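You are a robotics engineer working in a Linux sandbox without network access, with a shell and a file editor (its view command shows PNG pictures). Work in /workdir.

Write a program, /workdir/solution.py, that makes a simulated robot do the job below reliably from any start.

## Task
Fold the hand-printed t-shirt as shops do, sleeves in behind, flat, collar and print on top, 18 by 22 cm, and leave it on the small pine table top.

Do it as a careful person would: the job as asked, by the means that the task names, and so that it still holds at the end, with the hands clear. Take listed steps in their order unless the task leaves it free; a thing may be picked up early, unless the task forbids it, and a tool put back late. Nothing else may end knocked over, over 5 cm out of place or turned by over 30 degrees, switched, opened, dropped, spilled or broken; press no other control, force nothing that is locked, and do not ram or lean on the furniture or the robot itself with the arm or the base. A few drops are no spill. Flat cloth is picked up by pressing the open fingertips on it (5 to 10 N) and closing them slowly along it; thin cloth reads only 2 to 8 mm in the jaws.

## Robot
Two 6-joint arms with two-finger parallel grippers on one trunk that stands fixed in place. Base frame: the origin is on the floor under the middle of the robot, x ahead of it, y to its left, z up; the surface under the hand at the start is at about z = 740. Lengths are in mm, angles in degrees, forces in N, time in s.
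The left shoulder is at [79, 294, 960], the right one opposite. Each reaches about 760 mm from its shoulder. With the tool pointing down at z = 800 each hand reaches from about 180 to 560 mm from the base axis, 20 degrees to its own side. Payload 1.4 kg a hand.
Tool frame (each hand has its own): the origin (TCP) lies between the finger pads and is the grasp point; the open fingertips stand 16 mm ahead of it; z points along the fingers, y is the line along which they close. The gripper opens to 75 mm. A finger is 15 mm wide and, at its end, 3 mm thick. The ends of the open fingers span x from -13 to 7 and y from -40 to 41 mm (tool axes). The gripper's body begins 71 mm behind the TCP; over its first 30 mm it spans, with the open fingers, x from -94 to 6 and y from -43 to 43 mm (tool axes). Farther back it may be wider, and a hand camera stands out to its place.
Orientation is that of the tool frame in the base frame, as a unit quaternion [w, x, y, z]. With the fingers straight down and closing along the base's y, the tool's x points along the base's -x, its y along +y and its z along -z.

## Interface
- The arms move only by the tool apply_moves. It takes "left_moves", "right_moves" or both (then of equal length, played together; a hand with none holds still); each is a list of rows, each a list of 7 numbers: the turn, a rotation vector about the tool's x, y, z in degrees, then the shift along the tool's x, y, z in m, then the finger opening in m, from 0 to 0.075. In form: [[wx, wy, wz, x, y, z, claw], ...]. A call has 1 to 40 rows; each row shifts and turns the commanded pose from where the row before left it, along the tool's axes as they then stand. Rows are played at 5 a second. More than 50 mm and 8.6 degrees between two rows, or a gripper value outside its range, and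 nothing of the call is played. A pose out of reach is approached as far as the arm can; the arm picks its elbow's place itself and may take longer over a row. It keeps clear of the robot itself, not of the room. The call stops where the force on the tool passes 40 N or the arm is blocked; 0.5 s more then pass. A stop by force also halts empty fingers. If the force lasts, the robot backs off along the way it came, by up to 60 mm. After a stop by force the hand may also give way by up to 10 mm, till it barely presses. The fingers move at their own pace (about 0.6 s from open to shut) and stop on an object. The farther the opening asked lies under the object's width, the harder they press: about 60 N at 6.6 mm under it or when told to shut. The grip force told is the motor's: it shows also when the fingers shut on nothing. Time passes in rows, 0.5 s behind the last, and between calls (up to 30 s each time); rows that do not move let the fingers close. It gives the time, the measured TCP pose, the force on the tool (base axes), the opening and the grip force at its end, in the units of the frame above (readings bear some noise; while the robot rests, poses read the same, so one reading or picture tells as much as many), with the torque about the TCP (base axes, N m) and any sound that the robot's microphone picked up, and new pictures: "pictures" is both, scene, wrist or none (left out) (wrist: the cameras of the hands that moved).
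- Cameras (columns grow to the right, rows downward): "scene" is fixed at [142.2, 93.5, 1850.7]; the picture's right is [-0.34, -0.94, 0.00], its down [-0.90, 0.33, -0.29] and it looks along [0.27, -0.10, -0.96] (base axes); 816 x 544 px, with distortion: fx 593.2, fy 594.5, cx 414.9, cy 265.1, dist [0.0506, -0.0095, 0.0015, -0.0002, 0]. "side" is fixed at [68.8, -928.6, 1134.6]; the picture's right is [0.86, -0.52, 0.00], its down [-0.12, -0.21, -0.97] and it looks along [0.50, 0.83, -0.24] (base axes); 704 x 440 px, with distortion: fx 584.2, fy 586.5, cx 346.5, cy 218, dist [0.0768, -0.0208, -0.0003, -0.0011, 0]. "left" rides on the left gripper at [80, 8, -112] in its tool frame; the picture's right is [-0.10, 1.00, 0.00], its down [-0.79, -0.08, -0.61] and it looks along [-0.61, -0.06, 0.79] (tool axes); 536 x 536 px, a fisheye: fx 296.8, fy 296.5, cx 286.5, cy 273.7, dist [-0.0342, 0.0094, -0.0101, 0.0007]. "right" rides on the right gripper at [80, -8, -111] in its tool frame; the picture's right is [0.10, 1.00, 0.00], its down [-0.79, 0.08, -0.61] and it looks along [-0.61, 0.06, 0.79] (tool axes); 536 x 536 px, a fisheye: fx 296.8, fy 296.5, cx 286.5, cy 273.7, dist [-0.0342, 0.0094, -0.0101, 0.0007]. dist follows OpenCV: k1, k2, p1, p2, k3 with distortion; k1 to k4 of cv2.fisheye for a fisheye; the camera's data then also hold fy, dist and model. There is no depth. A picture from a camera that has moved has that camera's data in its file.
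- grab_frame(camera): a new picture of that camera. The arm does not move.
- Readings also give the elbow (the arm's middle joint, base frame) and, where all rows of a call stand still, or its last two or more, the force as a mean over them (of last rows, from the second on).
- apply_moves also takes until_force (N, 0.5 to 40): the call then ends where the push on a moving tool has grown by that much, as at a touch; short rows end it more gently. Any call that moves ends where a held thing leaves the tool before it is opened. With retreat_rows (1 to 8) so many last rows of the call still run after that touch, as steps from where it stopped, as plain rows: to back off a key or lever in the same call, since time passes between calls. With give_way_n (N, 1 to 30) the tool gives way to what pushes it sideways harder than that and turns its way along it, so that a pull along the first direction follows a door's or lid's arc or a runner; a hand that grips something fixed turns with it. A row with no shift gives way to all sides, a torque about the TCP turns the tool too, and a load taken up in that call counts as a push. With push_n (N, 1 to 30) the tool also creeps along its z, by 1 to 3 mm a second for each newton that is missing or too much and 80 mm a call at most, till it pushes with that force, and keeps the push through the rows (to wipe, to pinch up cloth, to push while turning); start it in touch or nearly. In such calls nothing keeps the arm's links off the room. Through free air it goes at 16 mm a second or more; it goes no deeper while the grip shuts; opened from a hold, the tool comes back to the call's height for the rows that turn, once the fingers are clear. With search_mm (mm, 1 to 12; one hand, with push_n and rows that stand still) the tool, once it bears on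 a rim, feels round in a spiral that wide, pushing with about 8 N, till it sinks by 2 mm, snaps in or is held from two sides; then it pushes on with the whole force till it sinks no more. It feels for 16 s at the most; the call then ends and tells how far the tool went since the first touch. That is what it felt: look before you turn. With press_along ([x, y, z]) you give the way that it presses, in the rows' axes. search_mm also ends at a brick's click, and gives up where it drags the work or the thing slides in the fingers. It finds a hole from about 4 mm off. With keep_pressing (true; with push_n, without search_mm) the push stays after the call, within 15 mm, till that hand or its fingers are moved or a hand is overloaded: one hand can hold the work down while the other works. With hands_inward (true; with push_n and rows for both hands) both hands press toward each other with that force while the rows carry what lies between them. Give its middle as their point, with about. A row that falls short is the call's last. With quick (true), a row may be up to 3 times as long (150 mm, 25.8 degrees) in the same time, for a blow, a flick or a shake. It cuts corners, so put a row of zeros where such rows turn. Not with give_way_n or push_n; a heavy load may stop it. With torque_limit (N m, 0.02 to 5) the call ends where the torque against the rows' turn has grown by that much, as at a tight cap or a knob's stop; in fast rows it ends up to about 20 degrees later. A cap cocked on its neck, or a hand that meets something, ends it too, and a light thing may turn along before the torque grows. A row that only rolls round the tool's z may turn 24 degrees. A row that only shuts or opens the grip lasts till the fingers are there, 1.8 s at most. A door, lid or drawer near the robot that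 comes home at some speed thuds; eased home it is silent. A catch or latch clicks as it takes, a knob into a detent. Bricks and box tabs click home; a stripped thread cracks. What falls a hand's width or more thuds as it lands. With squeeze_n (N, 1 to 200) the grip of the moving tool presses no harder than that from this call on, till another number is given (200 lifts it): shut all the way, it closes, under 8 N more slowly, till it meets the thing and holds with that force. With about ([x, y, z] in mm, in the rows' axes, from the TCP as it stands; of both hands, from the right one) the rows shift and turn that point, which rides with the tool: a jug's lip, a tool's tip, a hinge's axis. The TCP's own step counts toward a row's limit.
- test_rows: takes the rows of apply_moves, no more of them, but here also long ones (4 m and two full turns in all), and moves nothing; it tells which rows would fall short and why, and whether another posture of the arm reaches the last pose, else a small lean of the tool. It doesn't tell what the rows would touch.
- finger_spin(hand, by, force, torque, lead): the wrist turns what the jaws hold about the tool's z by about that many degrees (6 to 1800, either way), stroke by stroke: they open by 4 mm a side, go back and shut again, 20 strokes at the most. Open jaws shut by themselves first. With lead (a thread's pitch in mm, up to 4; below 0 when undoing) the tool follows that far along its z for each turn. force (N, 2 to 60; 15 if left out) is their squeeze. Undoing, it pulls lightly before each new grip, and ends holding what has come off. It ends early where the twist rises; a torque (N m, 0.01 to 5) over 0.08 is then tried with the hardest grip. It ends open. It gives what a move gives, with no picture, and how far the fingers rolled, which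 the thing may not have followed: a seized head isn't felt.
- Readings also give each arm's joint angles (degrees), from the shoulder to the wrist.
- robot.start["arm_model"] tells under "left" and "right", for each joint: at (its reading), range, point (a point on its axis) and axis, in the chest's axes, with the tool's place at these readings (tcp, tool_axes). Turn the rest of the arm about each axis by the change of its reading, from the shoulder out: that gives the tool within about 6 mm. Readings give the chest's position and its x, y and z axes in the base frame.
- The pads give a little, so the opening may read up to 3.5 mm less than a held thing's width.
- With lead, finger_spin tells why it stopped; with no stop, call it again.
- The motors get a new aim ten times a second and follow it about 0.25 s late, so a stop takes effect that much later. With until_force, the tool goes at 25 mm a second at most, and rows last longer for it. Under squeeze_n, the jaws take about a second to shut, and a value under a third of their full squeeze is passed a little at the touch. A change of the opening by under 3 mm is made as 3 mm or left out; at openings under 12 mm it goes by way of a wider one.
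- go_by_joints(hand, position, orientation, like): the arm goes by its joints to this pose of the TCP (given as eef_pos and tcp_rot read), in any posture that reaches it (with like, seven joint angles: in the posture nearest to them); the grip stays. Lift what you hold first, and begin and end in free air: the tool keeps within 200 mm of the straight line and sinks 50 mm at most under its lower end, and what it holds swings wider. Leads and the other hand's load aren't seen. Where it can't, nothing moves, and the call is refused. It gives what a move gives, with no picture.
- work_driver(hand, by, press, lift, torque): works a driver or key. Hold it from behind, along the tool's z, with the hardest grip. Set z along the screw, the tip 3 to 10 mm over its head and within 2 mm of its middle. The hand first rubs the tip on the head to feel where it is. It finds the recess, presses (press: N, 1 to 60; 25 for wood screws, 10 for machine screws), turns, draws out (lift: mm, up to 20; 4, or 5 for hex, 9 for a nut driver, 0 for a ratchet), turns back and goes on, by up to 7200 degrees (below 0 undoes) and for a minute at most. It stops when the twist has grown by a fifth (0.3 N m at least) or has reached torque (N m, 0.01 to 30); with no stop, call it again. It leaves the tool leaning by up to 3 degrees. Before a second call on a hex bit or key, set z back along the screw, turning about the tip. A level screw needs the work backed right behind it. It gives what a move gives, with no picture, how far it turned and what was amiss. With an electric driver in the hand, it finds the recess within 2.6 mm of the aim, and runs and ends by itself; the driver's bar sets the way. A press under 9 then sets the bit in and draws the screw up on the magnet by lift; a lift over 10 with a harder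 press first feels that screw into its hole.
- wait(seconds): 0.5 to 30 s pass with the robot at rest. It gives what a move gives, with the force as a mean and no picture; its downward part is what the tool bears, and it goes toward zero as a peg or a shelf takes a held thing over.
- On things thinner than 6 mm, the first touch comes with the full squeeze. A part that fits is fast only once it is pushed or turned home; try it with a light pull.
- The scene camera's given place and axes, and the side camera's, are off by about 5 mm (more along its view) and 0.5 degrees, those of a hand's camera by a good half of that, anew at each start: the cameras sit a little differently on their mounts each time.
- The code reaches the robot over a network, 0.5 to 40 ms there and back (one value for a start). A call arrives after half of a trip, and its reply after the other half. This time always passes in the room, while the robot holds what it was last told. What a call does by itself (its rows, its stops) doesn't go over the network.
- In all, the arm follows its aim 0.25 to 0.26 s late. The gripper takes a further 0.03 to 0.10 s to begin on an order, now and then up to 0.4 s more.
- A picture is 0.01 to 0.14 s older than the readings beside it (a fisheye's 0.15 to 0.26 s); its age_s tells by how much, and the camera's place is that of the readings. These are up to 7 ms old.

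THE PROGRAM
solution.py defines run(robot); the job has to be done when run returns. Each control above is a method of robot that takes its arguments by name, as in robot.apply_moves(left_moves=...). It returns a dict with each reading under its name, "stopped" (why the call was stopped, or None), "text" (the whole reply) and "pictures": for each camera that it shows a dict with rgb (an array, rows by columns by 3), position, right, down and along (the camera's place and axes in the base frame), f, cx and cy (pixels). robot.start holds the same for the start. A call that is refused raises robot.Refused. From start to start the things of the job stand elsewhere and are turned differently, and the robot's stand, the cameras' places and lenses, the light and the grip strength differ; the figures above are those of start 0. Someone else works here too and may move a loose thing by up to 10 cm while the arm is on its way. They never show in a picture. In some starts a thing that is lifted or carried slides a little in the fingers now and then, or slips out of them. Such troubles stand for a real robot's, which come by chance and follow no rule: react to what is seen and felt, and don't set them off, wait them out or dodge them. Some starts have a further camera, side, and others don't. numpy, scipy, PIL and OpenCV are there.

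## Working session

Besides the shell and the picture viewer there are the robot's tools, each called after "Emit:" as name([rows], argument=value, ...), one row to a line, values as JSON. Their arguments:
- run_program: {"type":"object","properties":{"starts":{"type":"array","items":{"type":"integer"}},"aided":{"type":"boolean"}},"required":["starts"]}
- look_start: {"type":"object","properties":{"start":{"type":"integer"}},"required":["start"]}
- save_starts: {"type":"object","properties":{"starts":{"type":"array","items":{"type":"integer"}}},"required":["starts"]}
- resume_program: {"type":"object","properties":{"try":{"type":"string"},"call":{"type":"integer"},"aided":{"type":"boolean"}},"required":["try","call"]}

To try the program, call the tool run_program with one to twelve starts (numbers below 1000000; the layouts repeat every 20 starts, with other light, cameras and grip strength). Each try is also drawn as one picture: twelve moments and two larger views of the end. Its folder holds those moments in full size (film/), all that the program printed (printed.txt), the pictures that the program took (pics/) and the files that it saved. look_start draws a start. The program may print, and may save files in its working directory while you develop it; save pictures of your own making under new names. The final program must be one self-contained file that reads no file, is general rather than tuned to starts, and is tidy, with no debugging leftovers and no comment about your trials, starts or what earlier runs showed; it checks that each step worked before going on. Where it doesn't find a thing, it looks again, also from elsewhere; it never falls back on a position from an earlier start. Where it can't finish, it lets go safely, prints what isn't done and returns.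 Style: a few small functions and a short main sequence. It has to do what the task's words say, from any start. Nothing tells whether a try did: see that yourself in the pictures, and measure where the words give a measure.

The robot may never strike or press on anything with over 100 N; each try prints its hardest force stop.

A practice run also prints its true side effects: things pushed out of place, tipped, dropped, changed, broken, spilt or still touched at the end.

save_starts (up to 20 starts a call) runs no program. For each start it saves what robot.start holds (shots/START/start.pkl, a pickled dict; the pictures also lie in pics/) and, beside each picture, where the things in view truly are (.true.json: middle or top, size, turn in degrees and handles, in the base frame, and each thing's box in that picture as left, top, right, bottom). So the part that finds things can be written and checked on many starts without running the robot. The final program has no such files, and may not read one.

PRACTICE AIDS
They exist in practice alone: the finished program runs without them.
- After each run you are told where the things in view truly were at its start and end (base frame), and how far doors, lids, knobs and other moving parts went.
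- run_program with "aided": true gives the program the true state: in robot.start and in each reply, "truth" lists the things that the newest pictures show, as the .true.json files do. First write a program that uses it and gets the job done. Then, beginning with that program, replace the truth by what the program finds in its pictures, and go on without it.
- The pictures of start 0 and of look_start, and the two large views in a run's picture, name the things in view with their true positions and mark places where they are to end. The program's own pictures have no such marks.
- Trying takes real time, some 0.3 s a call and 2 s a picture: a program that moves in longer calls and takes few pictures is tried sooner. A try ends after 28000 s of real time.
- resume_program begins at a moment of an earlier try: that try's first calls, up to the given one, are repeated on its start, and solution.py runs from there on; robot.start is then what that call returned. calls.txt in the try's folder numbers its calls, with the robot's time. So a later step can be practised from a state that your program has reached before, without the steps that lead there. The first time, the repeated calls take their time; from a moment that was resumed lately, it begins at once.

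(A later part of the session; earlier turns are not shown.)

```bash
cd /workdir && cat dev/p_job.py && cat dev/p_dbg.py && cat dev/build.py && cat dev/variants.txt
```

```text
# ---------------------------------------------------------------- handling the cloth

def see(arms, read, table=True):
    """Read a sight of the shirt, taken with the hands aside; failing that, look again, also with each hand's camera."""
    for camera in ("scene", "scene", *HANDS):
        arms.park()
        if camera in HANDS:
            arms.move({camera: Pose(LOOKOUT * [1, SIDE[camera], 1], tool(0, 15), 75)}, pictures="none")
        try:
            return read(Sight(arms.picture(camera), TABLE_Z + 3, table))
        except Trouble as trouble:
            print(f"In the {camera} camera's picture, {trouble}.")
    raise Trouble("the shirt was not found as it should lie")


def look(arms, shirt):
    """See where the shirt lies now."""
    see(arms, shirt.locate, shirt.table)


def set_down(arms, shirt, pose_at, hover, force):
    """Bring both hands down on the cloth, checking their aim on the way. pose_at(hand, height) gives the way."""
    arms.move({hand: pose_at(hand, 100) for hand in HANDS})
    arms.move({hand: pose_at(hand, hover) for hand in HANDS}, step=25, pictures="wrist")
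    if shirt.sight.outdated_by(arms.picture("scene")):
        raise Mishap("the shirt has been moved")
    for hand in HANDS:
        arms.calibrate(hand, shirt.sight)
    arms.steer({hand: [pose_at(hand, 0)] for hand in HANDS})
    arms.touch(force)


def slide(arms, shirt, place):
    """Press the shut hands on the shirt near its leading edges, and slide it to a place."""
    start, middle = shirt.frame, np.array([shirt.length / 2, 0])
    turn, shift = wrapped(place.heading - start.heading), place.middle - start.world(middle)

    def spot(hand, share):
        way = start.world(middle) + share * shift + [place.swerve * np.sin(np.pi * share), 0]
        return Frame.placing(middle, way, start.heading + share * turn).world(place.spots[hand])

    def pose(hand, share, height, lead=0.0):
        yaw = turn * (share - 0.5) / 2 - 62 * SIDE[hand]
        return reaching(hand, above(spot(hand, share) + lead, height), yaw, 0, int(place.lean * share ** 2))

    log("slide", place.middle, place.heading)  #DBG
    set_down(arms, shirt, lambda hand, height: pose(hand, 0, height), 80, SLIDE_FORCE)
    off = {hand: arms.actual(hand).tip[:2] - spot(hand, 0) for hand in HANDS}
    travel = max(np.linalg.norm(spot(hand, 1) - spot(hand, 0)) for hand in HANDS)
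    shares = np.linspace(0, 1, 3 + int(travel / 14))[1:]
    for part in np.array_split(shares, 1 + len(shares) // 6) + [[1, 1]]:
        arms.press({hand: [pose(hand, share, arms.aimed(hand).tip[2] - TABLE_Z, off[hand] + arms.lag(hand)[:2])
                           for share in part] for hand in HANDS}, SLIDE_FORCE)
    shirt.frame = Frame.placing(middle, place.middle, place.heading)
    look(arms, shirt)


def pinch(arms, shirt, grips, rots, follow):
    """Pinch up the cloth with both hands; each moves inward by the share follow of half its opening meanwhile."""
    def pose(hand, height):
        grip = grips[hand]
        return Pose(above(shirt.frame.world(grip.outer + grip.inward * grip.opening / 2), height), rots[hand], grip.opening)

    def closing(hand, share):
        aim, grip = arms.aimed(hand), grips[hand]
        shift = np.r_[grip.inward @ shirt.frame.axes, 0] * grip.opening / 2 * follow * share
        return Pose(aim.tip + shift, aim.rot, grip.opening * (1 - share))

    set_down(arms, shirt, pose, 30, PINCH_FORCE)
    arms.press({hand: [arms.aimed(hand)] for hand in HANDS}, PINCH_FORCE, pictures="wrist")
    for hand in HANDS:
        arms.calibrate(hand, shirt.sight)
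        log("   miss", hand, arms.actual(hand).tip - pose(hand, 0).tip)  #DBG
        arms.level(hand, 1 + len(shirt.folded_sides) // 2)
    arms.press({hand: [closing(hand, share) for share in (0.3, 0.55, 1, 1, 1, 1)] for hand in HANDS}, PINCH_FORCE)
    log("   GAPS", [arms.read(hand).gap for hand in HANDS]); snap(arms, *HANDS)  #DBG
    if min(arms.read(hand).gap for hand in HANDS) < 1:
        raise Mishap("a hand did not catch the cloth")


def lift(arms, paths, **options):
    """Carry the pinched cloth up along paths; should it slip from a hand, the other one puts it back."""
    try:
        arms.follow(paths, **options)
    except Slip:
        arms.move({hand: poses[0] for hand, poses in paths.items()}, step=25)
        raise


def lay(arms, paths, **options):
    """Carry the pinched cloth down to the ends of paths, even if it slips from a hand on the way."""
    with suppress(Slip):
        arms.follow(paths, **options)
    with suppress(Slip):
        arms.follow({hand: [poses[-1]] * 2 for hand, poses in paths.items()}, **options)


def sweep(arms, strokes, heights, yaws, lean=0):
    """Stroke with shut fingers from one place to another, low over the cloth, which unrolls a curled edge."""
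    def pose(hand, share, rise=0.0):
        start, end = strokes[hand]
        return reaching(hand, above(start + share * (end - start), heights[hand] + rise), yaws[hand], 0, lean)

    arms.rise(max(heights.values()) + 50)
    arms.follow({hand: [pose(hand, 0, rise) for rise in (55, 30, 30)] for hand in HANDS})
    for way in ([(0, 10), (0, 10)], [(0, 0), (0, 0)], [(0.15, 0), (0.3, 0)], [(0.45, 0), (0.6, 0)], [(0.8, 0), (1, 0), (1, 0)]):
        arms.steer({hand: [pose(hand, *point) for point in way] for hand in HANDS})
        log("   sweepz", np.array([arms.actual(hand).tip[2] - TABLE_Z for hand in HANDS]))  #DBG
    snap(arms, *HANDS)  #DBG
    # Backing off takes the pull off a cuff that a finger may have got into.
    back = {hand: 1 - 20 / np.linalg.norm(end - start) for hand, (start, end) in strokes.items()}
    arms.steer({hand: [pose(hand, back[hand], rise) for rise in (10, 35)] for hand in HANDS})


def fold_side(arms, shirt, side):
    """Lay one side with its sleeve over the back: the left hand takes the hem, the right one the cuff."""
    frame, mirror = shirt.frame, np.array([1, side])
    up_the_sleeve = -unit(76)
    grips = {"left": Grip([HEM_U, shirt.half - 5] * mirror, [0, -1] * mirror, 30),
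             "right": Grip((shirt.cuff + [6, 0] + 14 * up_the_sleeve) * mirror, up_the_sleeve * mirror, 40)}
    reach = {"left": shirt.half, "right": shirt.cuff[1]}
    yaws, rots = {}, {}
    for hand, grip in grips.items():
        yaws[hand], rots[hand] = pinching(hand, frame.world(grip.outer + grip.inward * grip.opening / 2),
                                          heading_of(grip.inward @ frame.axes))
    pinch(arms, shirt, grips, rots, 1)
    held = {hand: (grip.outer + grip.inward * grip.opening) * mirror for hand, grip in grips.items()}
    crease = {hand: np.clip(WIDTH - shirt.edge(held[hand][0], -side), 80, 100) if shirt.folded_sides else WIDTH / 2
              for hand in HANDS}
    crease = {hand: crease[hand] + CREASE_ALLOWANCE[len(shirt.folded_sides)][hand] for hand in HANDS}
    pushed = {hand: side * frame.local(arms.actual(hand).tip[:2])[1] - held[hand][1] for hand in HANDS}
    log("   crease", np.array(list(crease.values())), "pushed", np.array(list(pushed.values())))  #DBG

    def place(hand, v, du=0):
        return frame.world([held[hand][0] + du, side * (v + pushed[hand])])

    def arc(hand, share):
        angle = share * LET_GO_ANGLE[hand]
        radius = held[hand][1] - crease[hand] - SLACK[hand] * max(0, (angle - 90) / 60)
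        across, up = unit(angle)
        height = radius * up + (16 * up ** 0.5 if angle < 90 else 8 + 8 * up ** 3)
        return reaching(hand, above(place(hand, crease[hand] + radius * across), height), yaws[hand], 0)

    shares = np.linspace(0, 1, 14)
    lift(arms, {hand: [arc(hand, share) for share in shares[1:9]] for hand in HANDS})
    lay(arms, {hand: [arc(hand, share) for share in shares[9:]] for hand in HANDS})
    arms.follow({hand: [arms.aimed(hand)._replace(gap=65)] * 3 for hand in HANDS})
    snap(arms, *HANDS)  #DBG
    now = {hand: side * frame.local(arms.actual(hand).tip[:2])[1] - pushed[hand] for hand in HANDS}
    strokes = {hand: (place(hand, now[hand] + RUN_UP[hand], 8), place(hand, 2 * crease[hand] - reach[hand] + 12, 8))
               for hand in HANDS}
    sweep(arms, strokes, SWEEP_HEIGHT[len(shirt.folded_sides)], yaws)
    shirt.folded_sides.append(side)
    look(arms, shirt)


def fold_in_half(arms, shirt):
    """Lift the strip by its shoulders, which draws the hem within reach, and lay the chest over onto the hem."""
    frame, shoulder = shirt.frame, shirt.length - 30
    across = {hand: -SIDE[hand] * (shirt.edge(shoulder - 20, -SIDE[hand]) - SHOULDER_INSET) for hand in HANDS}
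    inward = {hand: frame.heading + 90 * SIDE[hand] for hand in HANDS}
    rots = {hand: tool(inward[hand], 20, inward[hand]) for hand in HANDS}
    pinch(arms, shirt, {hand: Grip(np.array([shoulder, across[hand]]), np.array([-1, 0]), 40) for hand in HANDS}, rots, 0.5)

    def paths(way, gap=0):
        return {hand: [Pose(above(frame.world([u, across[hand] - SIDE[hand] * SPREAD + aside]), height), rots[hand], gap)
                       for u, aside, height in way] for hand in HANDS}

    taken = np.mean([frame.local(arms.actual(hand).tip[:2])[0] for hand in HANDS])
    top = taken + frame.world([taken, 0])[0] - 275
    lift(arms, paths([(taken + (top - taken) * share ** 2 - 30 * np.sin(np.pi * share), 0, 230 * share)
                      for share in [*np.linspace(0, 1, 9)[1:], 1, 1]]), step=25)
    snap(arms, "side")  #DBG
    hem, aside = shirt.dragged_hem(arms.picture("scene"))
    log("   hem", frame.world([hem, aside]), aside)  #DBG
    aside -= np.mean(list(across.values()))
    crease, radius = hem + LENGTH + FOLD_ALLOWANCE, shoulder - 40 - LENGTH
    way = [(crease + (radius - (angle - 90) / 6) * unit(angle)[0], aside, 15 + (radius - 7) * unit(angle)[1])
           for angle in np.linspace(90, HALF_ANGLE, 8)]
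    lay(arms, paths(way), step=25)
    snap(arms, "side")  #DBG
    # Going on with the fingers just open tips the collar over, which would else stay curled back.
    arms.follow(paths([way[-1]] * 3, RELEASE_GAP))
    snap(arms, "side")  #DBG
    arms.follow(paths([np.array(way[-1]) + share * np.array(FOLLOW_THROUGH) for share in (0.3, 0.6, 1, 1)], RELEASE_GAP))
    snap(arms, "side")  #DBG


def finish(arms, shirt):
    """Stroke the collar flat if it lies curled over the print, and check the folded shirt."""
    def measure():
        packet = see(arms, lambda sight: Packet(sight, shirt.frame.heading), shirt.table)
        log("PACKET", packet.width, packet.length, packet.print_reach); snap(arms, "side", "scene")  #DBG
        return packet

    packet = measure()
    for height in TOP_SWEEPS:
        if packet.print_reach > PRINT_REACH or not packet.print_reach:
            if not (ALWAYS and height == TOP_SWEEPS[0]):  #DBG
             break
        strokes = {hand: [packet.frame.world([u, -60 * SIDE[hand]]) for u in (packet.length - 50, 15)] for hand in HANDS}
        sweep(arms, strokes, dict.fromkeys(HANDS, height), {hand: -62 * SIDE[hand] for hand in HANDS}, 32)
        packet = measure()
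    pat(arms, packet, measure)  #DBG
    print(f"The folded shirt measures {packet.width:.0f} by {packet.length:.0f} mm.")
    if packet.print_reach < PRINT_REACH:
        raise Trouble("the collar and the print do not lie flat on top")
    if abs(packet.width - WIDTH) > 20 or abs(packet.length - LENGTH) > 20:
        raise Trouble("the folded shirt is not of the size asked for")


def let_go(arms):
    """Open the hands and lift them off the cloth."""
    arms.rise(6, gap=50)
    arms.rise(115)


def work_at(arms, shirt, place, fold, *args):
    """Bring the shirt to a place and make a fold there, starting over after a mishap."""
    for _ in range(6):
        try:
            off = np.linalg.norm(shirt.frame.world([shirt.length / 2, 0]) - place.middle)
            if off < 40 and abs(wrapped(shirt.frame.heading - place.heading)) < 16:
                return fold(arms, shirt, *args)
            slide(arms, shirt, place)
        except Mishap as mishap:
            print(f"Trying again: {mishap}.")
            log("MISHAP", mishap); snap(arms, *HANDS)  #DBG
            let_go(arms)
            look(arms, shirt)
    raise Trouble("a fold failed time after time")


def work_places(shirt):
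    """Where the shirt has to lie for each fold, so that both hands reach."""
    x, y = shirt.frame.world([shirt.length / 2, 0])
    top, half, front = shirt.length, shirt.half, shirt.table_front
    return (Place([max(np.clip(x, 465, 490), front + 242), np.clip(y, -130, -50)], -70,
                  {"left": [50, half - 26], "right": [top - 106, 16 - half]}, 0, 0),
            Place([max(335, front + 80), -115], -91, {"left": [25, -55], "right": [top - 56, -55]}, 0, 0),
            Place([max(250, front + 10) + top / 2, 25], -170, {"left": [125, 62], "right": [top - 56, -58]},
                  max(0, front - 235), 28))


def run(robot):
    arms = Arms(robot)
    try:
        shirt = see(arms, Shirt)
        vary(shirt)  #DBG
        first, second, last = work_places(shirt)
        work_at(arms, shirt, first, fold_side, -1)
        work_at(arms, shirt, second, fold_side, 1)
        work_at(arms, shirt, last, fold_in_half)
        finish(arms, shirt)
    except (Trouble, robot.Refused) as trouble:
        print(f"Not done: {trouble}.")
        log("TROUBLE", trouble); snap(arms, "side", "scene")  #DBG
        with suppress(Trouble, robot.Refused):
            let_go(arms)
            arms.park()
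    except Exception:  #DBG
        import traceback; log("CRASH", traceback.format_exc())  #DBG


import time as _time
np.set_printoptions(precision=1, suppress=True, linewidth=220)
_T0 = _time.time()
_N = [0]
def log(*a):
    with open("log.txt", "a") as f:
        print(*[round(x, 1) if isinstance(x, float) else x for x in a], file=f)
def log_call(arms, paths, options):
    r = arms.reply; _N[0] += 1
    log("[%d] t=%.1f real=%.0f %s stop=%s" % (_N[0], r["time"], _time.time() - _T0, {k: v for k, v in options.items() if k != 'press_along'}, r["stopped"]))
    if 'short' in r['text']: log('   TEXT', [l for l in r['text'].splitlines() if 'short' in l])
    for h in paths:
        a, c = arms.actual(h), arms.aimed(h)
        log("     ", h[0], "tip", a.tip, "off", a.tip - c.tip, np.degrees((a.rot * c.rot.inv()).as_rotvec()), "F", r[h + "_wrist_force"], "gap", r[h + "_finger_gap"])
def snap(arms, *cams):
    for c in cams:
        try: r = arms.robot.grab_frame(camera=c)
        except Exception: continue
        for t in r.get("truth") or []:
            if "shirt" in t["name"] and c == "scene": log("   truth", {k: v for k, v in t.items() if k not in ("name", "box")})
LAYOUTS = @LAYOUTS@
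def layout(shirt):
    d = [np.linalg.norm(shirt.frame.origin - l[:2]) + 4 * abs(shirt.frame.heading - l[2]) for l in LAYOUTS]
    return int(np.argmin(d))

def log_look(shirt, sight, best):
    import copy
    shirt = copy.copy(shirt); shirt.sight, shirt.frame = sight, Frame(best.x[:2], best.x[2]); stray = np.percentile(np.abs(best.fun), 95)
    us = (20, 120, 220, 320, 400)
    try: e = [round(shirt.edge(u, -1) + (shirt.edge(u, 1) if 1 in shirt.folded_sides else 0)) for u in us] if shirt.folded_sides else ""
    except Exception: e = "?"
    save_view(shirt.sight, shirt, "%d_%d" % (len(shirt.folded_sides), round(abs(shirt.frame.heading + 70) / 20)) if shirt.frame.heading > -130 else "turned")
    log("look", shirt.frame.origin, shirt.frame.heading, "stray", stray, e)
def pat(arms, packet, measure):
    if not PAT: return
    for u in (packet.length - 18, 90):
        def pose(hand, h): return reaching(hand, above(packet.frame.world([u, -68 * SIDE[hand]]), h), -62 * SIDE[hand], 0, 28)
        for h in (100, 50): arms.move({hand: pose(hand, h) for hand in HANDS})
        arms.steer({hand: [pose(hand, 10)] for hand in HANDS})
        for _ in range(2): arms.press({hand: [arms.aimed(hand)] * 4 for hand in HANDS}, 8)
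        snap(arms, "side")
        arms.rise(70)
    measure()
def vary(shirt):
    k = layout(shirt); log("layout", k, VARIANTS.get(k)); globals().update(VARIANTS.get(k, {}))
VARIANTS = @VARIANTS@

def save_view(sight, shirt, tag):
    F = shirt.frame if tag != "end" else Frame.placing([225, 0], sight.points.mean(axis=0), shirt.frame.heading + 180)
    uv = np.moveaxis(np.mgrid[480:-30:-1, 290:-290:-1], 0, -1)
    p = (F.world(uv) - GRID_ORIGIN).astype(np.float32)
    cv2.imwrite("view_%s.png" % tag, cv2.remap(sight.rgb[..., ::-1].copy(), p[..., 1], p[..., 0], cv2.INTER_LINEAR))
import sys; sys.path.insert(0,'/workdir/dev')
import geo, numpy as np
D='/workdir/dev/'
final='final' in sys.argv
job=[a for a in sys.argv[1:] if a!='final'] or ['p_job']
s=''.join(open(D+n+'.py').read() for n in ['p_head','p_see','p_move']+job)
if final:
    s=''.join(l for l in s.splitlines(True) if '#DBG' not in l)
else:
    L=[]
    for i in range(20):
        h,d,e=geo.frame(geo.truth(i)[1]); L.append([round(float(h[0])),round(float(h[1])),round(float(np.degrees(np.arctan2(d[1],d[0]))),1)])
    s+=open(D+'p_dbg.py').read().replace('@LAYOUTS@',str(L)).replace('@VARIANTS@',open(D+'variants.txt').read())
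open('/workdir/solution.py','w').write(s); open(D+'sol.py','w').write(s); compile(s,'s','exec')
{2: {'RELEASE_GAP': 24, 'FOLLOW_THROUGH': (-50, 0, -10), 'ALWAYS': 0, 'PAT': 1}, 8: {'RELEASE_GAP': 24, 'FOLLOW_THROUGH': (-50, 0, -10), 'ALWAYS': 0, 'PAT': 0}, 0: {'RELEASE_GAP': 65, 'FOLLOW_THROUGH': (0, 0, 0), 'ALWAYS': 0, 'PAT': 1}, 1: {'RELEASE_GAP': 65, 'FOLLOW_THROUGH': (0, 0, 0), 'ALWAYS': 0, 'PAT': 0, 'TOP_SWEEPS': (28, 22)}, 16: {'RELEASE_GAP': 65, 'FOLLOW_THROUGH': (0, 0, 0), 'ALWAYS': 0, 'PAT': 0}, 12: {'RELEASE_GAP': 65, 'FOLLOW_THROUGH': (0, 0, 0), 'ALWAYS': 0, 'PAT': 0, 'TOP_SWEEPS': (40, 34, 28)}, 14: {'RELEASE_GAP': 24, 'FOLLOW_THROUGH': (-50, 0, -10), 'ALWAYS': 0, 'PAT': 1}, 17: {'RELEASE_GAP': 24, 'FOLLOW_THROUGH': (-50, 0, -25), 'ALWAYS': 1, 'PAT': 0}, 9: {'RELEASE_GAP': 24, 'FOLLOW_THROUGH': (-70, 0, -20), 'ALWAYS': 0, 'PAT': 0}, 11: {'RELEASE_GAP': 30, 'FOLLOW_THROUGH': (-70, 0, -20), 'ALWAYS': 1, 'PAT': 0, 'TOP_SWEEPS': (28, 22)}, 6: {'RELEASE_GAP': 18, 'FOLLOW_THROUGH': (-60, 0, -20), 'ALWAYS': 0, 'PAT': 1}, 4: {'RELEASE_GAP': 30, 'FOLLOW_THROUGH': (-50, 0, -25), 'ALWAYS': 1, 'PAT': 0}}
```

```bash
cd /workdir && cat dev/p_see.py
```

```text
# ---------------------------------------------------------------- seeing

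def project(camera, points):
    """Pixels of base-frame points."""
    axes = np.array([camera["right"], camera["down"], camera["along"]])
    x, y, z = np.moveaxis((points - camera["position"]) @ axes.T, -1, 0)
    k = camera["dist"]
    if camera["model"] == "fisheye":
        r = np.hypot(x, y) + 1e-9
        t = np.arctan2(r, z)
        scale = t * np.polyval([k[3], k[2], k[1], k[0], 1], t * t) / r
        a, b = x * scale, y * scale
    else:
        x, y = x / z, y / z
        r2 = x * x + y * y
        scale = np.polyval([k[4], k[1], k[0], 1], r2)
        a = x * scale + 2 * k[2] * x * y + k[3] * (r2 + 2 * x * x)
        b = y * scale + 2 * k[3] * x * y + k[2] * (r2 + 2 * y * y)
    return np.stack([camera["f"] * a + camera["cx"], camera["fy"] * b + camera["cy"]], -1)


def fisheye_rays(camera, pixels):
    """Base-frame directions of a hand camera's pixels."""
    a = (pixels[:, 0] - camera["cx"]) / camera["f"]
    b = (pixels[:, 1] - camera["cy"]) / camera["fy"]
    k, bent = camera["dist"], np.hypot(a, b) + 1e-9
    t = bent
    for _ in range(8):
        t = bent / np.polyval([k[3], k[2], k[1], k[0], 1], t * t)
    local = np.stack([np.sin(t) * a / bent, np.sin(t) * b / bent, np.cos(t)], -1)
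    return local @ np.array([camera["right"], camera["down"], camera["along"]])


def top_view(camera, z):
    """The picture laid onto the level plane at height z; black where it shows nothing."""
    x, y = np.indices(GRID_SHAPE) + GRID_ORIGIN[:, None, None]
    pixels = project(camera, np.dstack([x, y, np.full(GRID_SHAPE, z)])).astype(np.float32)
    return cv2.remap(np.ascontiguousarray(camera["rgb"]), pixels[..., 0], pixels[..., 1], cv2.INTER_LINEAR)


def paleness(rgb):
    """Blue over red, which is low on wood and high on the cloth, and the red itself."""
    rgb = cv2.GaussianBlur(rgb.astype(np.float32), (0, 0), 1.0)
    return (rgb[..., 2] + 2) / (rgb[..., 0] + 2), rgb[..., 0]


def split_level(values):
    """The paleness that parts wood from cloth."""
    return cv2.threshold(np.clip(values * 200, 0, 255).astype(np.uint8), 0, 255, cv2.THRESH_OTSU)[0] / 200


def disc(radius):
    return cv2.getStructuringElement(cv2.MORPH_ELLIPSE, (2 * radius + 1, 2 * radius + 1))


def grown(mask, radius):
    """A mask widened by radius, or narrowed where that is below 0."""
    change = cv2.dilate if radius > 0 else cv2.erode
    return change(mask.astype(np.uint8), disc(abs(radius))) > 0


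def signed_distance(mask):
    """Distance from a mask's outline, above 0 inside it."""
    inside, outside = (cv2.distanceTransform(m.astype(np.uint8), cv2.DIST_L2, cv2.DIST_MASK_PRECISE)
                       for m in (mask, ~mask))
    return cv2.GaussianBlur(np.where(mask, inside - 0.5, 0.5 - outside).astype(float), (0, 0), 1.0)


def sample(grid, points):
    """Values of a top-view array at base-frame points."""
    return ndimage.map_coordinates(grid, (points[:, :2] - GRID_ORIGIN).T, order=1, mode="nearest")


def extent(mask):
    """The rows at which a mask's columns mostly begin and end."""
    return int(np.median(mask.argmax(axis=0))), len(mask) - int(np.percentile(mask[::-1].argmax(axis=0), 25))


class Sight:
    """The shirt as a camera shows it: the pale patch that wood surrounds, on the table top if that is known."""

    def __init__(self, camera, z, table=True):
        self.z, self.rgb = z, top_view(camera, z)
        pale, red = paleness(self.rgb)
        shown = grown(self.rgb.any(axis=2), -3)
        lit = shown & (red > 0.5 * np.percentile(red[shown], 90))
        self.level = split_level(pale[lit])
        self.wood = lit & table & (pale < self.level)
        labels, _ = ndimage.label(grown(grown(lit & table & (pale >= self.level), -4), 4))
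        best, self.mask = 0, None
        for label in np.nonzero(np.bincount(labels.ravel())[1:] > 8000)[0] + 1:
            patch = ndimage.binary_fill_holes(labels == label)
            share = self.wood[grown(patch, 12) & ~grown(patch, 6) & table].mean()
            off = np.linalg.norm(np.argwhere(patch).mean(axis=0) + GRID_ORIGIN - WORK_MIDDLE)
            score = share ** 4 * patch.sum() / (1 + (off / 200) ** 2)
            if share > 0.6 and score > best:
                best, self.mask = score, patch
        if self.mask is None:
            raise Trouble("the shirt is not in view")
        self.points = np.argwhere(self.mask) + GRID_ORIGIN
        self.depth = signed_distance(self.mask)
        self.clear = grown(grown(self.wood | self.mask, 5), -12)
        self.outline = np.argwhere(self.mask & ~grown(self.mask, -1) & self.clear) + GRID_ORIGIN

    def table(self):
        """The table top that the shirt lies on, as a mask, and the x of its near edge."""
        green = cv2.GaussianBlur(self.rgb[..., 1], (0, 0), 3)
        ring = self.wood & grown(self.mask, 30)
        top = grown(self.mask, 8) | (self.wood & (green > 0.75 * np.median(green[ring])))
        labels, _ = ndimage.label(grown(grown(top, -6), 6))
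        top = labels == np.bincount(labels[self.mask]).argmax()
        near, far = extent(top[:, self.mask.any(axis=0)])
        right, left = extent(top[self.mask.any(axis=1)].T)
        top[:], top[min(near + 3, int(OVERHANG_X - GRID_ORIGIN[0])):far - 3, right + 3:left - 3] = False, True
        return top, near + GRID_ORIGIN[0]

    def cloth_and_wood(self, camera):
        """Where a newer picture plainly shows cloth, and where wood; the arms are neither."""
        pale, red = paleness(top_view(camera, self.z))
        before = self.rgb[..., 0]
        return ((pale >= self.level) & (red > 0.75 * np.median(before[self.mask])),
                (pale < self.level) & (red > 0.6 * np.median(before[self.wood])))

    def outdated_by(self, camera):
        """Whether a newer picture shows wood where the cloth was."""
        _, wood = self.cloth_and_wood(camera)
        log("bare", round(100 * wood[(self.depth > 7) & (self.depth < 14)].mean(), 1))  #DBG
        return wood[(self.depth > 7) & (self.depth < 14)].mean() > 0.08


def unit(angle):
    return np.array([np.cos(np.radians(angle)), np.sin(np.radians(angle))])


def wrapped(angle):
    return (angle + 180) % 360 - 180


class Frame:
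    """Where the shirt lies: the middle of its hem and the heading from there to the collar."""

    def __init__(self, origin, heading):
        self.origin, self.heading = np.array(origin, float), heading
        self.axes = np.array([unit(heading), unit(heading + 90)])

    def world(self, uv):
        return self.origin + np.asarray(uv) @ self.axes

    def local(self, xy):
        return (np.asarray(xy) - self.origin) @ self.axes.T

    @classmethod
    def placing(cls, uv, xy, heading):
        """The frame with this heading that puts the shirt's point uv at xy."""
        return cls(np.asarray(xy) - cls((0, 0), heading).world(uv), heading)


def open_shirt_frame(sight):
    """The frame of a shirt that lies open: its line of symmetry, towards the wider end."""
    middle = sight.points.mean(axis=0)

    def mirror_misses(x):
        frame = Frame(middle + x[1] * unit(x[0] + 90), x[0])
        return sample(sight.depth, frame.world(frame.local(sight.outline[::4]) * [1, -1]))

    heading = min(np.arange(0, 180, 3.0), key=lambda a: np.abs(mirror_misses([a, 0])).mean())
    heading, aside = least_squares(mirror_misses, [heading, 0], loss="soft_l1").x
    middle += aside * unit(heading + 90)
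    u, v = Frame(middle, heading).local(sight.points).T
    if u[np.abs(v).argmax()] < 0:
        heading, u = heading + 180, -u
    return Frame(middle + np.percentile(u, 0.2) * unit(heading), wrapped(heading))


class Shirt:
    """The measures of the open shirt and its table, taken once, and its frame as last seen."""

    def __init__(self, sight):
        self.frame = open_shirt_frame(sight)
        points = self.frame.local(sight.points)
        u, v = points[:, 0], np.abs(points[:, 1])
        if not (350 < u.max() < 550 and 180 < v.max() < 300):
            raise Trouble("no open shirt is in view")
        self.length = u.max()
        self.half = np.percentile(v[u < 0.4 * self.length], 99.5)
        self.cuff = np.array([u[v > v.max() - 3].mean(), v.max()])
        self.pattern = Frame((200, -100), 0)
        flat = np.zeros(GRID_SHAPE, np.uint8)
        for side in (1, -1):
            flat[tuple(np.round(self.pattern.world(points * [1, side]) - GRID_ORIGIN).astype(int).T)] = 1
        self.depth = signed_distance(grown(grown(flat, 2), -2))
        self.sight, self.folded_sides = sight, []
        self.table, self.table_front = sight.table()

    def inside(self, uv, crease):
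        """How far points lie inside the outline, with the folded sides creased that far from the middle."""
        depth = sample(self.depth, self.pattern.world(uv))
        for side in self.folded_sides:
            depth = np.minimum(depth, crease - side * uv[:, 1])
        return depth

    def locate(self, sight):
        """Fit the frame to a new sight, whose outline has to be the expected one."""
        def misses(x):
            return self.inside(Frame(x[:2], x[2]).local(sight.outline[::3]), x[3])

        grid = np.argwhere(np.ones((100, 120))) * 5.0 - [20, 300]
        middle = grid[self.inside(grid, WIDTH / 2) > 0].mean(axis=0)
        guesses = [Frame.placing(middle, sight.points.mean(axis=0), self.frame.heading + turn) for turn in (0, -25, 25)]
        best = min((least_squares(misses, [*guess.origin, guess.heading, WIDTH / 2], loss="soft_l1", f_scale=2)
                    for guess in guesses), key=lambda fit: fit.cost)
        log_look(self, sight, best)  #DBG
        if np.percentile(np.abs(best.fun), 95) > 22 + 6 * len(self.folded_sides):
            raise Trouble("the shirt does not lie flat in the shape it should have")
        self.sight, self.frame = sight, Frame(best.x[:2], best.x[2])

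    def edge(self, u, side):
        """How far from the middle the cloth reaches to one side, at this distance from the hem."""
        points = self.frame.local(self.sight.points)
        return np.percentile(side * points[np.abs(points[:, 0] - u) < 8, 1], 99.5)

    def dragged_hem(self, camera, expected):
        """The (u, v) of the hem's middle after the folded strip was dragged by about the expected length."""
        cloth, wood = self.sight.cloth_and_wood(camera)
        points = self.frame.local(np.argwhere(grown(cloth, 1) & grown(wood, 1))[::2] + GRID_ORIGIN)
        half = (self.edge(40, 1) + self.edge(40, -1)) / 2
        guess = np.array([expected, (self.edge(expected, 1) - self.edge(expected, -1)) / 2, 0])

        def misses(x, points):
            u, v = Frame(x[:2], x[2]).local(points).T
            return np.minimum(u, half - np.abs(v))

        x, points = guess, points[points[:, 0] < expected + 80]
        for gate in (45, 20, 8):
            near = points[np.abs(misses(x, points)) < gate]
            x = least_squares(lambda y: np.r_[misses(y, near) / 3, (y - guess) / [12, 4, 3]], x, loss="soft_l1").x
        log("   hemfit", guess, x, len(near))  #DBG
        return x[:2]


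class Packet:
    """The folded shirt: its frame, its size, and how far from the fold its print shows."""

    def __init__(self, sight, heading):
        middle, _, angle = cv2.minAreaRect(sight.points.astype(np.float32))
        heading += (angle - heading + 45) % 90 - 45
        self.length, self.width = np.ptp(Frame(middle, heading).local(sight.points), axis=0)
        self.frame = Frame.placing([self.length / 2, 0], middle, heading)
        pale = paleness(sight.rgb)[0][sight.mask]
        blue = self.frame.local(sight.points[pale > 1.3 * np.median(pale)])
        self.print_reach = self.length - np.percentile(blue[:, 0], 1) if len(blue) > 1000 else 0


def cloth_edges(camera):
    """Pixels where cloth meets wood in a hand's picture, and their steps towards the cloth."""
    pale, red = paleness(camera["rgb"])
    lit = grown(red > 0.4 * np.percentile(red, 90), -3)
    cloth = pale > split_level(pale[lit])
    slope = np.dstack(np.gradient(cv2.GaussianBlur(pale, (0, 0), 1.2))[::-1])
    steep = np.linalg.norm(slope, axis=2)
    edge = cloth & ~grown(cloth, -1) & lit & (steep > 0.03)
    inward = slope[edge] / steep[edge][:, None]
    return (np.argwhere(edge)[:, ::-1] - 0.5 * inward)[::2], inward[::2]


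def match_outline(camera, pivot, sight, guess, leeway):
    """Shift and turn (about pivot) a hand's camera until the cloth's edges lie on the sight's outline.

    Gives these six numbers and how many edge pixels agree with them.
    """
    pixels, inward = cloth_edges(camera)
    rays, inner = fisheye_rays(camera, pixels), fisheye_rays(camera, pixels + inward)

    def hits(x, directions):
        turn = Rotation.from_rotvec(x[3:], degrees=True)
        eye, directions = pivot + x[:3] + turn.apply(camera["position"] - pivot), turn.apply(directions)
        return eye + directions * ((sight.z - eye[2]) / np.minimum(directions[:, 2:], -0.02))

    x = np.array(guess, float)
    for gate in (30, 15, 8, 4, 4):
        on, within = hits(x, rays), hits(x, inner)
        pixel = np.maximum(np.linalg.norm(within - on, axis=1), 0.6)
        miss = sample(sight.depth, on) / pixel
        use = (sample(sight.depth, within) / pixel - miss > 0.4) & (np.abs(miss) < gate) & (pixel < 4)
        use &= sample(sight.clear.astype(np.float32), on) > 0.5
        if use.sum() < 30:
            return np.array(guess, float), 0

        def misses(y):
            edge = sample(sight.depth, hits(y, rays[use])) / pixel[use]
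            return np.r_[0.25 * edge / (1 + (4 * edge / gate) ** 2) ** 0.25, (y - guess) / leeway]

        x = least_squares(misses, x, max_nfev=20).x
    return x, int(use.sum())


def fingertip_offset(camera, tcp, rot, gap):
    """How far from their nominal place (tool axes) the hand's camera shows the fingertips."""
    red, found = cv2.GaussianBlur(camera["rgb"][..., 0].astype(np.float32), (0, 0), 0.7), []
    for side in (1, -1):
        nominal = np.array([5.0, side * (gap / 2 + 2), TIP[2]])
        column, row = np.round(project(camera, tcp + rot.apply(nominal))).astype(int) - 28
        window = red[row:row + 56, column:column + 56]
        low, high = np.percentile(window, 3), np.percentile(window[:10], 20)
        dark = np.argwhere(window < low + 0.35 * (high - low))
        if high < 2 * low or dark[:, 0].min() == 0:
            return None
        end = dark[dark[:, 0] < dark[:, 0].min() + 3]
        pixel = np.array([[column + end[:, 1].mean(), row + end[:, 0].min()]])
        ray, eye = rot.inv().apply(fisheye_rays(camera, pixel)[0]), rot.inv().apply(camera["position"] - tcp)
        found.append(eye + ray * (TIP[2] - eye[2]) / ray[2] - nominal)
    return np.mean(found, axis=0) if np.linalg.norm(found[0] - found[1]) < 4 else None
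```

```bash
cd /workdir && cat dev/t10.py; echo ------; cat dev/t11.py; echo ------; cat dev/t5.py; echo -----; cat dev/kin.py; echo ----; cat dev/dig.sh; cat dev/t8.py; ls; ls runs 2>/dev/null | tail -30
```

```text
import sys; sys.path.insert(0,'/workdir/dev')
from t5 import *
for hd,o in ((-163,(530,25)),(-158,(545,40)),(-175,(540,-20))):
  F=Frame(o,hd)
  for lean,al,ar in ((30,55,55),(30,70,40),(32,80,30),(35,70,35)):
    for v in (58,):
      out=[]
      for u in (200,100,-15):
        P={h:Pose(above(F.world([u,-SIDE[h]*v]),30),tool(-62*SIDE[h],lean,hd+180-SIDE[h]*a),0) for h,a in zip(HANDS,(al,ar))}
        c=clear(P['left'],P['right']); out.append('%d%s (%d %d) cam %d'%(c[0],'!' if max(c[1:3])>1 else '',*[stretch(h,P[h].tip,P[h].rot) for h in HANDS],min((P[h].tip+P[h].rot.apply(CAMERA_END-TIP))[2] for h in HANDS)))
      print(hd,lean,al,ar,out)
------
import sys; sys.path.insert(0,'/workdir/dev')
from t5 import *
print([ (i,M['right']['range'][i]) for i in kin.J])
for xy,cl in (((562,-223),-167),((578,-240),-167)):
  for tilt in (10,14,18,22,26,30):
    yaw=13
    out=[]
    for h in (0,30,100):
        p=Pose(above(xy,h),tool(yaw,tilt,yaw),0); L,c,q=links('right',p); out.append('h%d s%.0f c%.0f q%s'%(h,stretch('right',p.tip,p.rot),c,np.round(q[1:4])))
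    print(xy,tilt,out)
  print(pinching('right',np.array(xy),cl)[1].apply([0,0,1]))
------
import sys; sys.path.insert(0,'/workdir/dev')
import geo, kin, numpy as np
from sol import *
M=geo.start(0)['arm_model']
def links(h,p):
    tcp=p.tip-p.rot.apply(TIP); q,c=kin.ik(M[h],tcp,p.rot.as_matrix()); P,A,pts=kin.fk(M[h],q,True)
    # joint points: J2, elbow, J4, J5, J6, tcp
    return [pts[1],pts[2],pts[3],pts[4],pts[5],P],c,q
def seg(a,b): return a+np.linspace(0,1,30)[:,None]*(b-a)
def clear(pl,pr):
    L,cl,ql=links('left',pl); R,cr,qr=links('right',pr)
    a=np.vstack([seg(L[i],L[i+1]) for i in range(5)]); b=np.vstack([seg(R[i],R[i+1]) for i in range(5)])
    return np.linalg.norm(a[:,None]-b[None],axis=2).min(),cl,cr,ql,qr
if __name__=='__main__':
  class S: length=451; frame=Frame((335,108),-90)
  for sp,goal in [((120,60,400,-55),(255,0,-180)),((120,0,410,0),(255,0,-180)),((120,0,410,0),(275,-30,-180)),((140,-50,400,50),(275,0,-180)),((140,50,400,50),(275,0,-180)),((140,0,400,50),(275,0,-180)),((140,60,400,-55),(275,-60,-160))]:
    G=Frame.placing([450,0],goal[:2],goal[2]); turn=wrapped(G.heading+90); out=[]
    for s in (0,.25,.5,.6,.7,.8,.9,1):
        F=on_the_way(S,G,s); P={h:reaching(h,above(F.world(uv),0),turn*(s-.5)-25*SIDE[h],0) for h,uv in zip(HANDS,(sp[:2],sp[2:]))}
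        c=clear(P['left'],P['right']); out.append('%d%s'%(c[0],'!' if max(c[1:3])>1 else ''))
    print(sp,goal,out,P['left'].tip,P['right'].tip)
-----
import numpy as np
from scipy.spatial.transform import Rotation as Rot
from scipy.optimize import least_squares
J=[0,1,3,4,5,6]
def fk(m,q,allp=False):
    R=np.eye(3); t=np.zeros(3); pts=[]
    for i,a in zip(J,q):
        p=np.array(m['point'][i]); ax=np.array(m['axis'][i]); ax=ax/np.linalg.norm(ax)
        pts.append(R@p+t+[0,0,960])
        r=Rot.from_rotvec(ax*np.radians(a-m['at'][i])).as_matrix()
        t=t+R@(p-r@p); R=R@r
    P=R@np.array(m['tcp'])+t+[0,0,960]; A=R@np.array(m['tool_axes']).T
    return (P,A,pts) if allp else (P,A)
def ik(m,P,A,q0=None):
    lo=np.array([m['range'][i][0] for i in J]); hi=np.array([m['range'][i][1] for i in J])
    q0=np.array([m['at'][i] for i in J]) if q0 is None else q0
    def f(q):
        p,a=fk(m,q); return np.r_[p-P,200*Rot.from_matrix(a@A.T).as_rotvec()]
    s=least_squares(f,np.clip(q0,lo+.01,hi-.01),bounds=(lo,hi)); return s.x,np.linalg.norm(s.fun)
def tool(yaw,tilt):
    return Rot.from_euler('z',yaw,degrees=True).as_matrix()@Rot.from_euler('y',-tilt,degrees=True).as_matrix()@np.diag([-1,1,-1.])
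----
#!/bin/bash
# usage: dig.sh RUN [starts] : one line per start
cd /workdir; r=$1; shift
for d in $(if [ $# -gt 0 ]; then for s in $@; do echo runs/${r}_start$s; done; else ls -d runs/${r}_* | sort -t t -k3 -n; fi); do
echo -n "${d##*start}: "
grep -E "^look|GAPS|MISHAP|TROUBLE|CRASH|PACKET|TEXT|refused|crease|truth|park failed" $d/log.txt | sed -E "s/look \[[^]]*\] [-0-9.]+ stray/L/; s/.*top_z': ([0-9]+).*/z\1/; s/ +GAPS /G/; s/ +crease.*//; s/MISHAP the hands did not.*/NOTOUCH/; s/TROUBLE the shirt does not.*/STRAY/; s/ +TEXT.*/short/; s/, / /g; s/\.[0-9]? +([^ ])/ \1/g" | tr -s ' ' | tr '\n' ' ' | cut -c1-600; echo
done
import sys; sys.path.insert(0,'/workdir/dev')
import glob, json, cv2, numpy as np, pickle
from mont import mont
from sol import *
def cam(f):
    c=json.load(open(f[:-4]+'.json')); c={k:(np.array(v) if isinstance(v,list) else v) for k,v in c.items()}; c['rgb']=cv2.imread(f)[...,::-1].copy(); return c
ims=[]
args=sys.argv[1:]; idx=-1
if args[0].lstrip('-').isdigit() and args[0][0]=='-': idx=int(args.pop(0))
if len(args)==1 and '_' not in args[0]: args=sorted([d.split('/')[-1] for d in glob.glob(f'/workdir/runs/{args[0]}_*')],key=lambda d:int(d.split('start')[1]))
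for d in args:
    fs=sorted(glob.glob(f'/workdir/runs/{d}/pics/*_scene.png'))
    table=Sight(cam(fs[1]),743).table()[0]
    try: s=Sight(cam(fs[idx]),743,table)
    except Trouble: continue
    P=Packet(s,-165); F=Frame(P.frame.world([P.length/2,0]),P.frame.heading+180)
    uv=np.moveaxis(np.mgrid[140:-140:-0.5,130:-130:-0.5],0,-1); p=(F.world(uv)-GRID_ORIGIN).astype(np.float32)
    im=cv2.remap(s.rgb[...,::-1].copy(),p[...,1],p[...,0],cv2.INTER_CUBIC)
    g=cv2.GaussianBlur(im,(0,0),10); im=cv2.addWeighted(im,1.8,g,-0.95,0)
    t='%s %.0f x %.0f p%.0f'%(d,P.width,P.length,P.print_reach); print(t,end='; ')
    cv2.putText(im,t,(4,20),0,0.8,(255,0,0),2); ims.append(im)
mont(ims,'/workdir/dev/a.png',6 if len(ims)>10 else 5,300)
dev
dev_bak015
pics
runs
shots
solution.py
start0
014_start17
014_start18
014_start19
014_start2
014_start8
014_start9
015_start11
015_start12
015_start13
015_start14
015_start15
015_start16
015_start17
015_start18
015_start19
015_start2
015_start8
015_start9
016_start0
016_start1
016_start11
016_start12
016_start14
016_start16
016_start17
016_start2
016_start4
016_start6
016_start8
016_start9
```

```bash
cd /workdir && for d in runs/016_* runs/015_*; do echo -n "${d##*/}: "; grep -E "miss|pushed" $d/log.txt | sed -E 's/ +miss (l|r)[a-z]+/\1/; s/ +crease.*pushed/ P/' | tr -s ' ' | tr '\n' ' ' | cut -c1-260; echo; done
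```

```text
016_start0: l [ 0.1 1.5 -2.6] r [-1.2 -0.9 1.7]  P [4.8 9.5] l [-1.3 -2.9 -8.7] r [ 0.7 0.2 -2.7]  P [11.2 11.8] l [-1.5 -4.3 -2.2] r [ 1.8 2.5 -5.4] 

016_start1: l [2.6 1. 2.2] r [ 0. 3.5 -2.6]  P [5.7 3.1] l [ 0.1 -4.8 -3.3] r [ 4.6 0.7 -5. ]  P [11.7 14.5] l [ 4. -0.2 -0.9] r [ 2.3 2.4 -5.7] 

016_start11: l [0.5 0.1 2. ] r [-2.6 -2.5 4.9]  P [6.8 5.4] l [-2. -0.7 -2.3] r [-18.9 -2. -4.3]  P [15.6 -2.3] l [-6.1 0.5 -2.8] r [-4.6 4. 8.6] 

016_start12: l [-0.6 0.2 -2.2] r [0.7 2.8 9.3]  P [7.1 8.9] l [-1.2 -3.3 -8.2] r [ 1.3 -0.1 6.4]  P [12.1 12.8] l [-0.5 -3.2 -1.7] r [-3.7 1.3 0.5] 

016_start14: l [-0.2 -0.7 -0.1] r [0.2 0.5 1.5]  P [6.2 9.5] l [-1.6 -0.4 -5. ] r [ 3.2 -0.9 0. ]  P [ 9.1 14.2] l [-0.7 -3.8 -3.9] r [-0. 0.1 -4. ] 

016_start16: l [ 1.4 -1.1 -6. ] r [3.3 4. 5.6]  P [4.7 5.9] l [-2.1 -4.3 -7.5] r [-26.9 -1.6 -8.5]  P [13.2 -9.6] l [-2.8 -2.8 -7.6] r [-3.2 3.3 -4. ] 

016_start17: l [-0.6 -1.6 3. ] r [0.6 2. 5.3]  P [ 7.4 10.3] l [ 1.3 1. -2.6] r [ 4. -2.6 3.2]  P [13.4 15.8] l [-0.9 -0.4 3.2] r [-1.8 2.2 0.8] 

016_start2: l [ 0.7 -1.4 4.1] r [0.5 2.2 3.4]  P [4.6 7.8] l [ 5.7 -2.3 4. ] r [ 2.3 -0.9 3. ]  P [16.7 13.7] l [ 3.1 -1.8 4.4] r [-0.1 2.2 -3.9] 

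016_start4: l [0.5 0.1 5.3] r [-0. -3.2 6.2]  P [6.1 7.4] l [ 6.3 1.1 -1.2] r [0.9 0.8 2.8]  P [17. 13.8] l [ 1.6 -4.4 1.6] r [-1.2 2.4 4.1] 

016_start6: l [ 0.9 0.6 -3.3] r [-0.1 6.2 5.1]  P [6.3 8.7] l [-2.4 1.5 -6.5] r [ 7.3 -0.2 3.4]  P [ 8.5 17.7] l [ 0.9 -1.4 -3.2] r [ 1.5 3.6 -4.4] 

016_start8: l [ 0.4 -0.3 0. ] r [-3.6 2.5 7.1]  P [ 7.5 11.8] l [ 2.7 -1.2 0.9] r [ 0.4 -0.3 2.4]  P [14.2 11.9] l [ 0.6 -0.6 0.6] r [-2.5 4. -4.9] 

016_start9: l [-2. -2.3 -2.8] r [-2.1 1.3 4.1]  P [8.4 8.7] l [ -0. -4. -12.1] r [ 0.3 -0.6 1.5]  P [10.7 12.3] l [-3.2 -0.9 -8.1] r [-2.5 5.4 -2.7] 

015_start11: l [ 1.1 -1. 1.3] r [-4. -2.4 4.7]  P [7.8 5.5] l [ 0.8 -4.8 -1.5] r [-0.9 0.7 -1.1]  P [14.2 10.4] l [-2.6 -2.4 -0.2] r [-2.4 3.1 7.2] 

015_start12: l [-0.9 -0.6 -1.8] r [1.6 2.4 8.6]  P [7.9 9.3] l [ 1.1 -1. -8.6] r [2.2 0. 6.2]  P [15.8 14.5] l [-2. -3.2 -2.8] r [-3.9 0.6 1.7] 

015_start13: l [ 0.7 -1.2 -2.5] r [1.2 5.1 8.6]  P [7.2 6.9] l [-1.4 -3.4 -6. ] r [3. 0.4 6. ]  P [10.5 13.1] l [-1. 0.3 -3. ] r [-0.2 0.3 0.1] 

015_start14: l [ 0.2 -0.4 0.6] r [-0.9 0.2 2.2]  P [ 4.3 11.3] l [-2.7 0.1 -4.5] r [2.5 1.9 0.6]  P [ 8.1 13.3] l [-1.2 -2.9 -3.4] r [-1.7 -1.8 -3.2] 

015_start15: l [ 1.3 -0.6 -5.7] r [ 2.1 -2.2 3.6]  P [6.5 5. ] l [-0.6 -2.7 -7.5] r [2.8 0.9 1. ]  P [10.8 13.5] l [-0. -0.1 -4. ] r [-0. 3.7 1.2] 

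015_start16: l [ 2.1 -0.5 -5.4] r [0.7 3.9 7.6]  P [4.2 5.4] l [-1.5 -4.3 -9.2] r [-4.6 2.5 1.1]  P [11.6 3.5] l [-0.7 0.4 -5.8] r [0.2 4.8 3.5] 

015_start17: l [ 0.3 -1.6 3.3] r [-0.4 1.6 5.7]  P [ 6.5 11.1] l [ 1.9 -1.3 -2.7] r [ 3.1 -1.1 2.1]  P [11.2 13.9] l [-1.1 -1.3 1.4] r [-0.8 5.6 0.4] 

015_start18: l [ 2.2 -0.1 -2. ] r [-0. -1. 2.5]  P [6.2 9.3] l [ 0.3 -0.4 -3. ] r [ 2. -2. 0.]  P [ 9.1 11.9] l [ 2.7 -4. 0.8] r [-0.3 -0.3 -3.6] 

015_start19: l [-0.2 -1.9 -4.6] r [-0.9 -2.2 3.3]  P [9.4 7. ] l [ 0.8 -1.3 -7.5] r [2.5 1. 0.9]  P [12. 13.7] l [-0.8 2.1 -5.7] r [-3.3 4.3 1. ] 

015_start2: l [-0.4 -2.3 3.4] r [-0.1 3.2 3.1]  P [3. 7.5] l [ 4.4 -3.2 1.1] r [ 0.4 -1. 0.4]  P [13.3 12. ] l [ 3.6 -2.4 0.9] r [ 2.4 1.5 -3.9]  P [13.6 15.5] l [ 7.9 -7.9 -0.4] r [ 2.2 3.4 -5.4] 

015_start8: l [0.4 0.2 0.2] r [-4.2 2. 7.6]  P [ 7.3 11.5] l [ 2.4 0.5 -0.9] r [ 2.5 -0.2 3.2]  P [12.7 12.9] 

015_start9: l [-2.2 -1.5 -2.2] r [-1.5 1.5 4.8]  P [ 9.1 10.2] l [ -0.9 -3.3 -11.4] r [ 0.6 -1. 1.7]  P [10.8 11.2] l [-2. 1.4 -8. ] r [0.6 2.8 2.4] 
```

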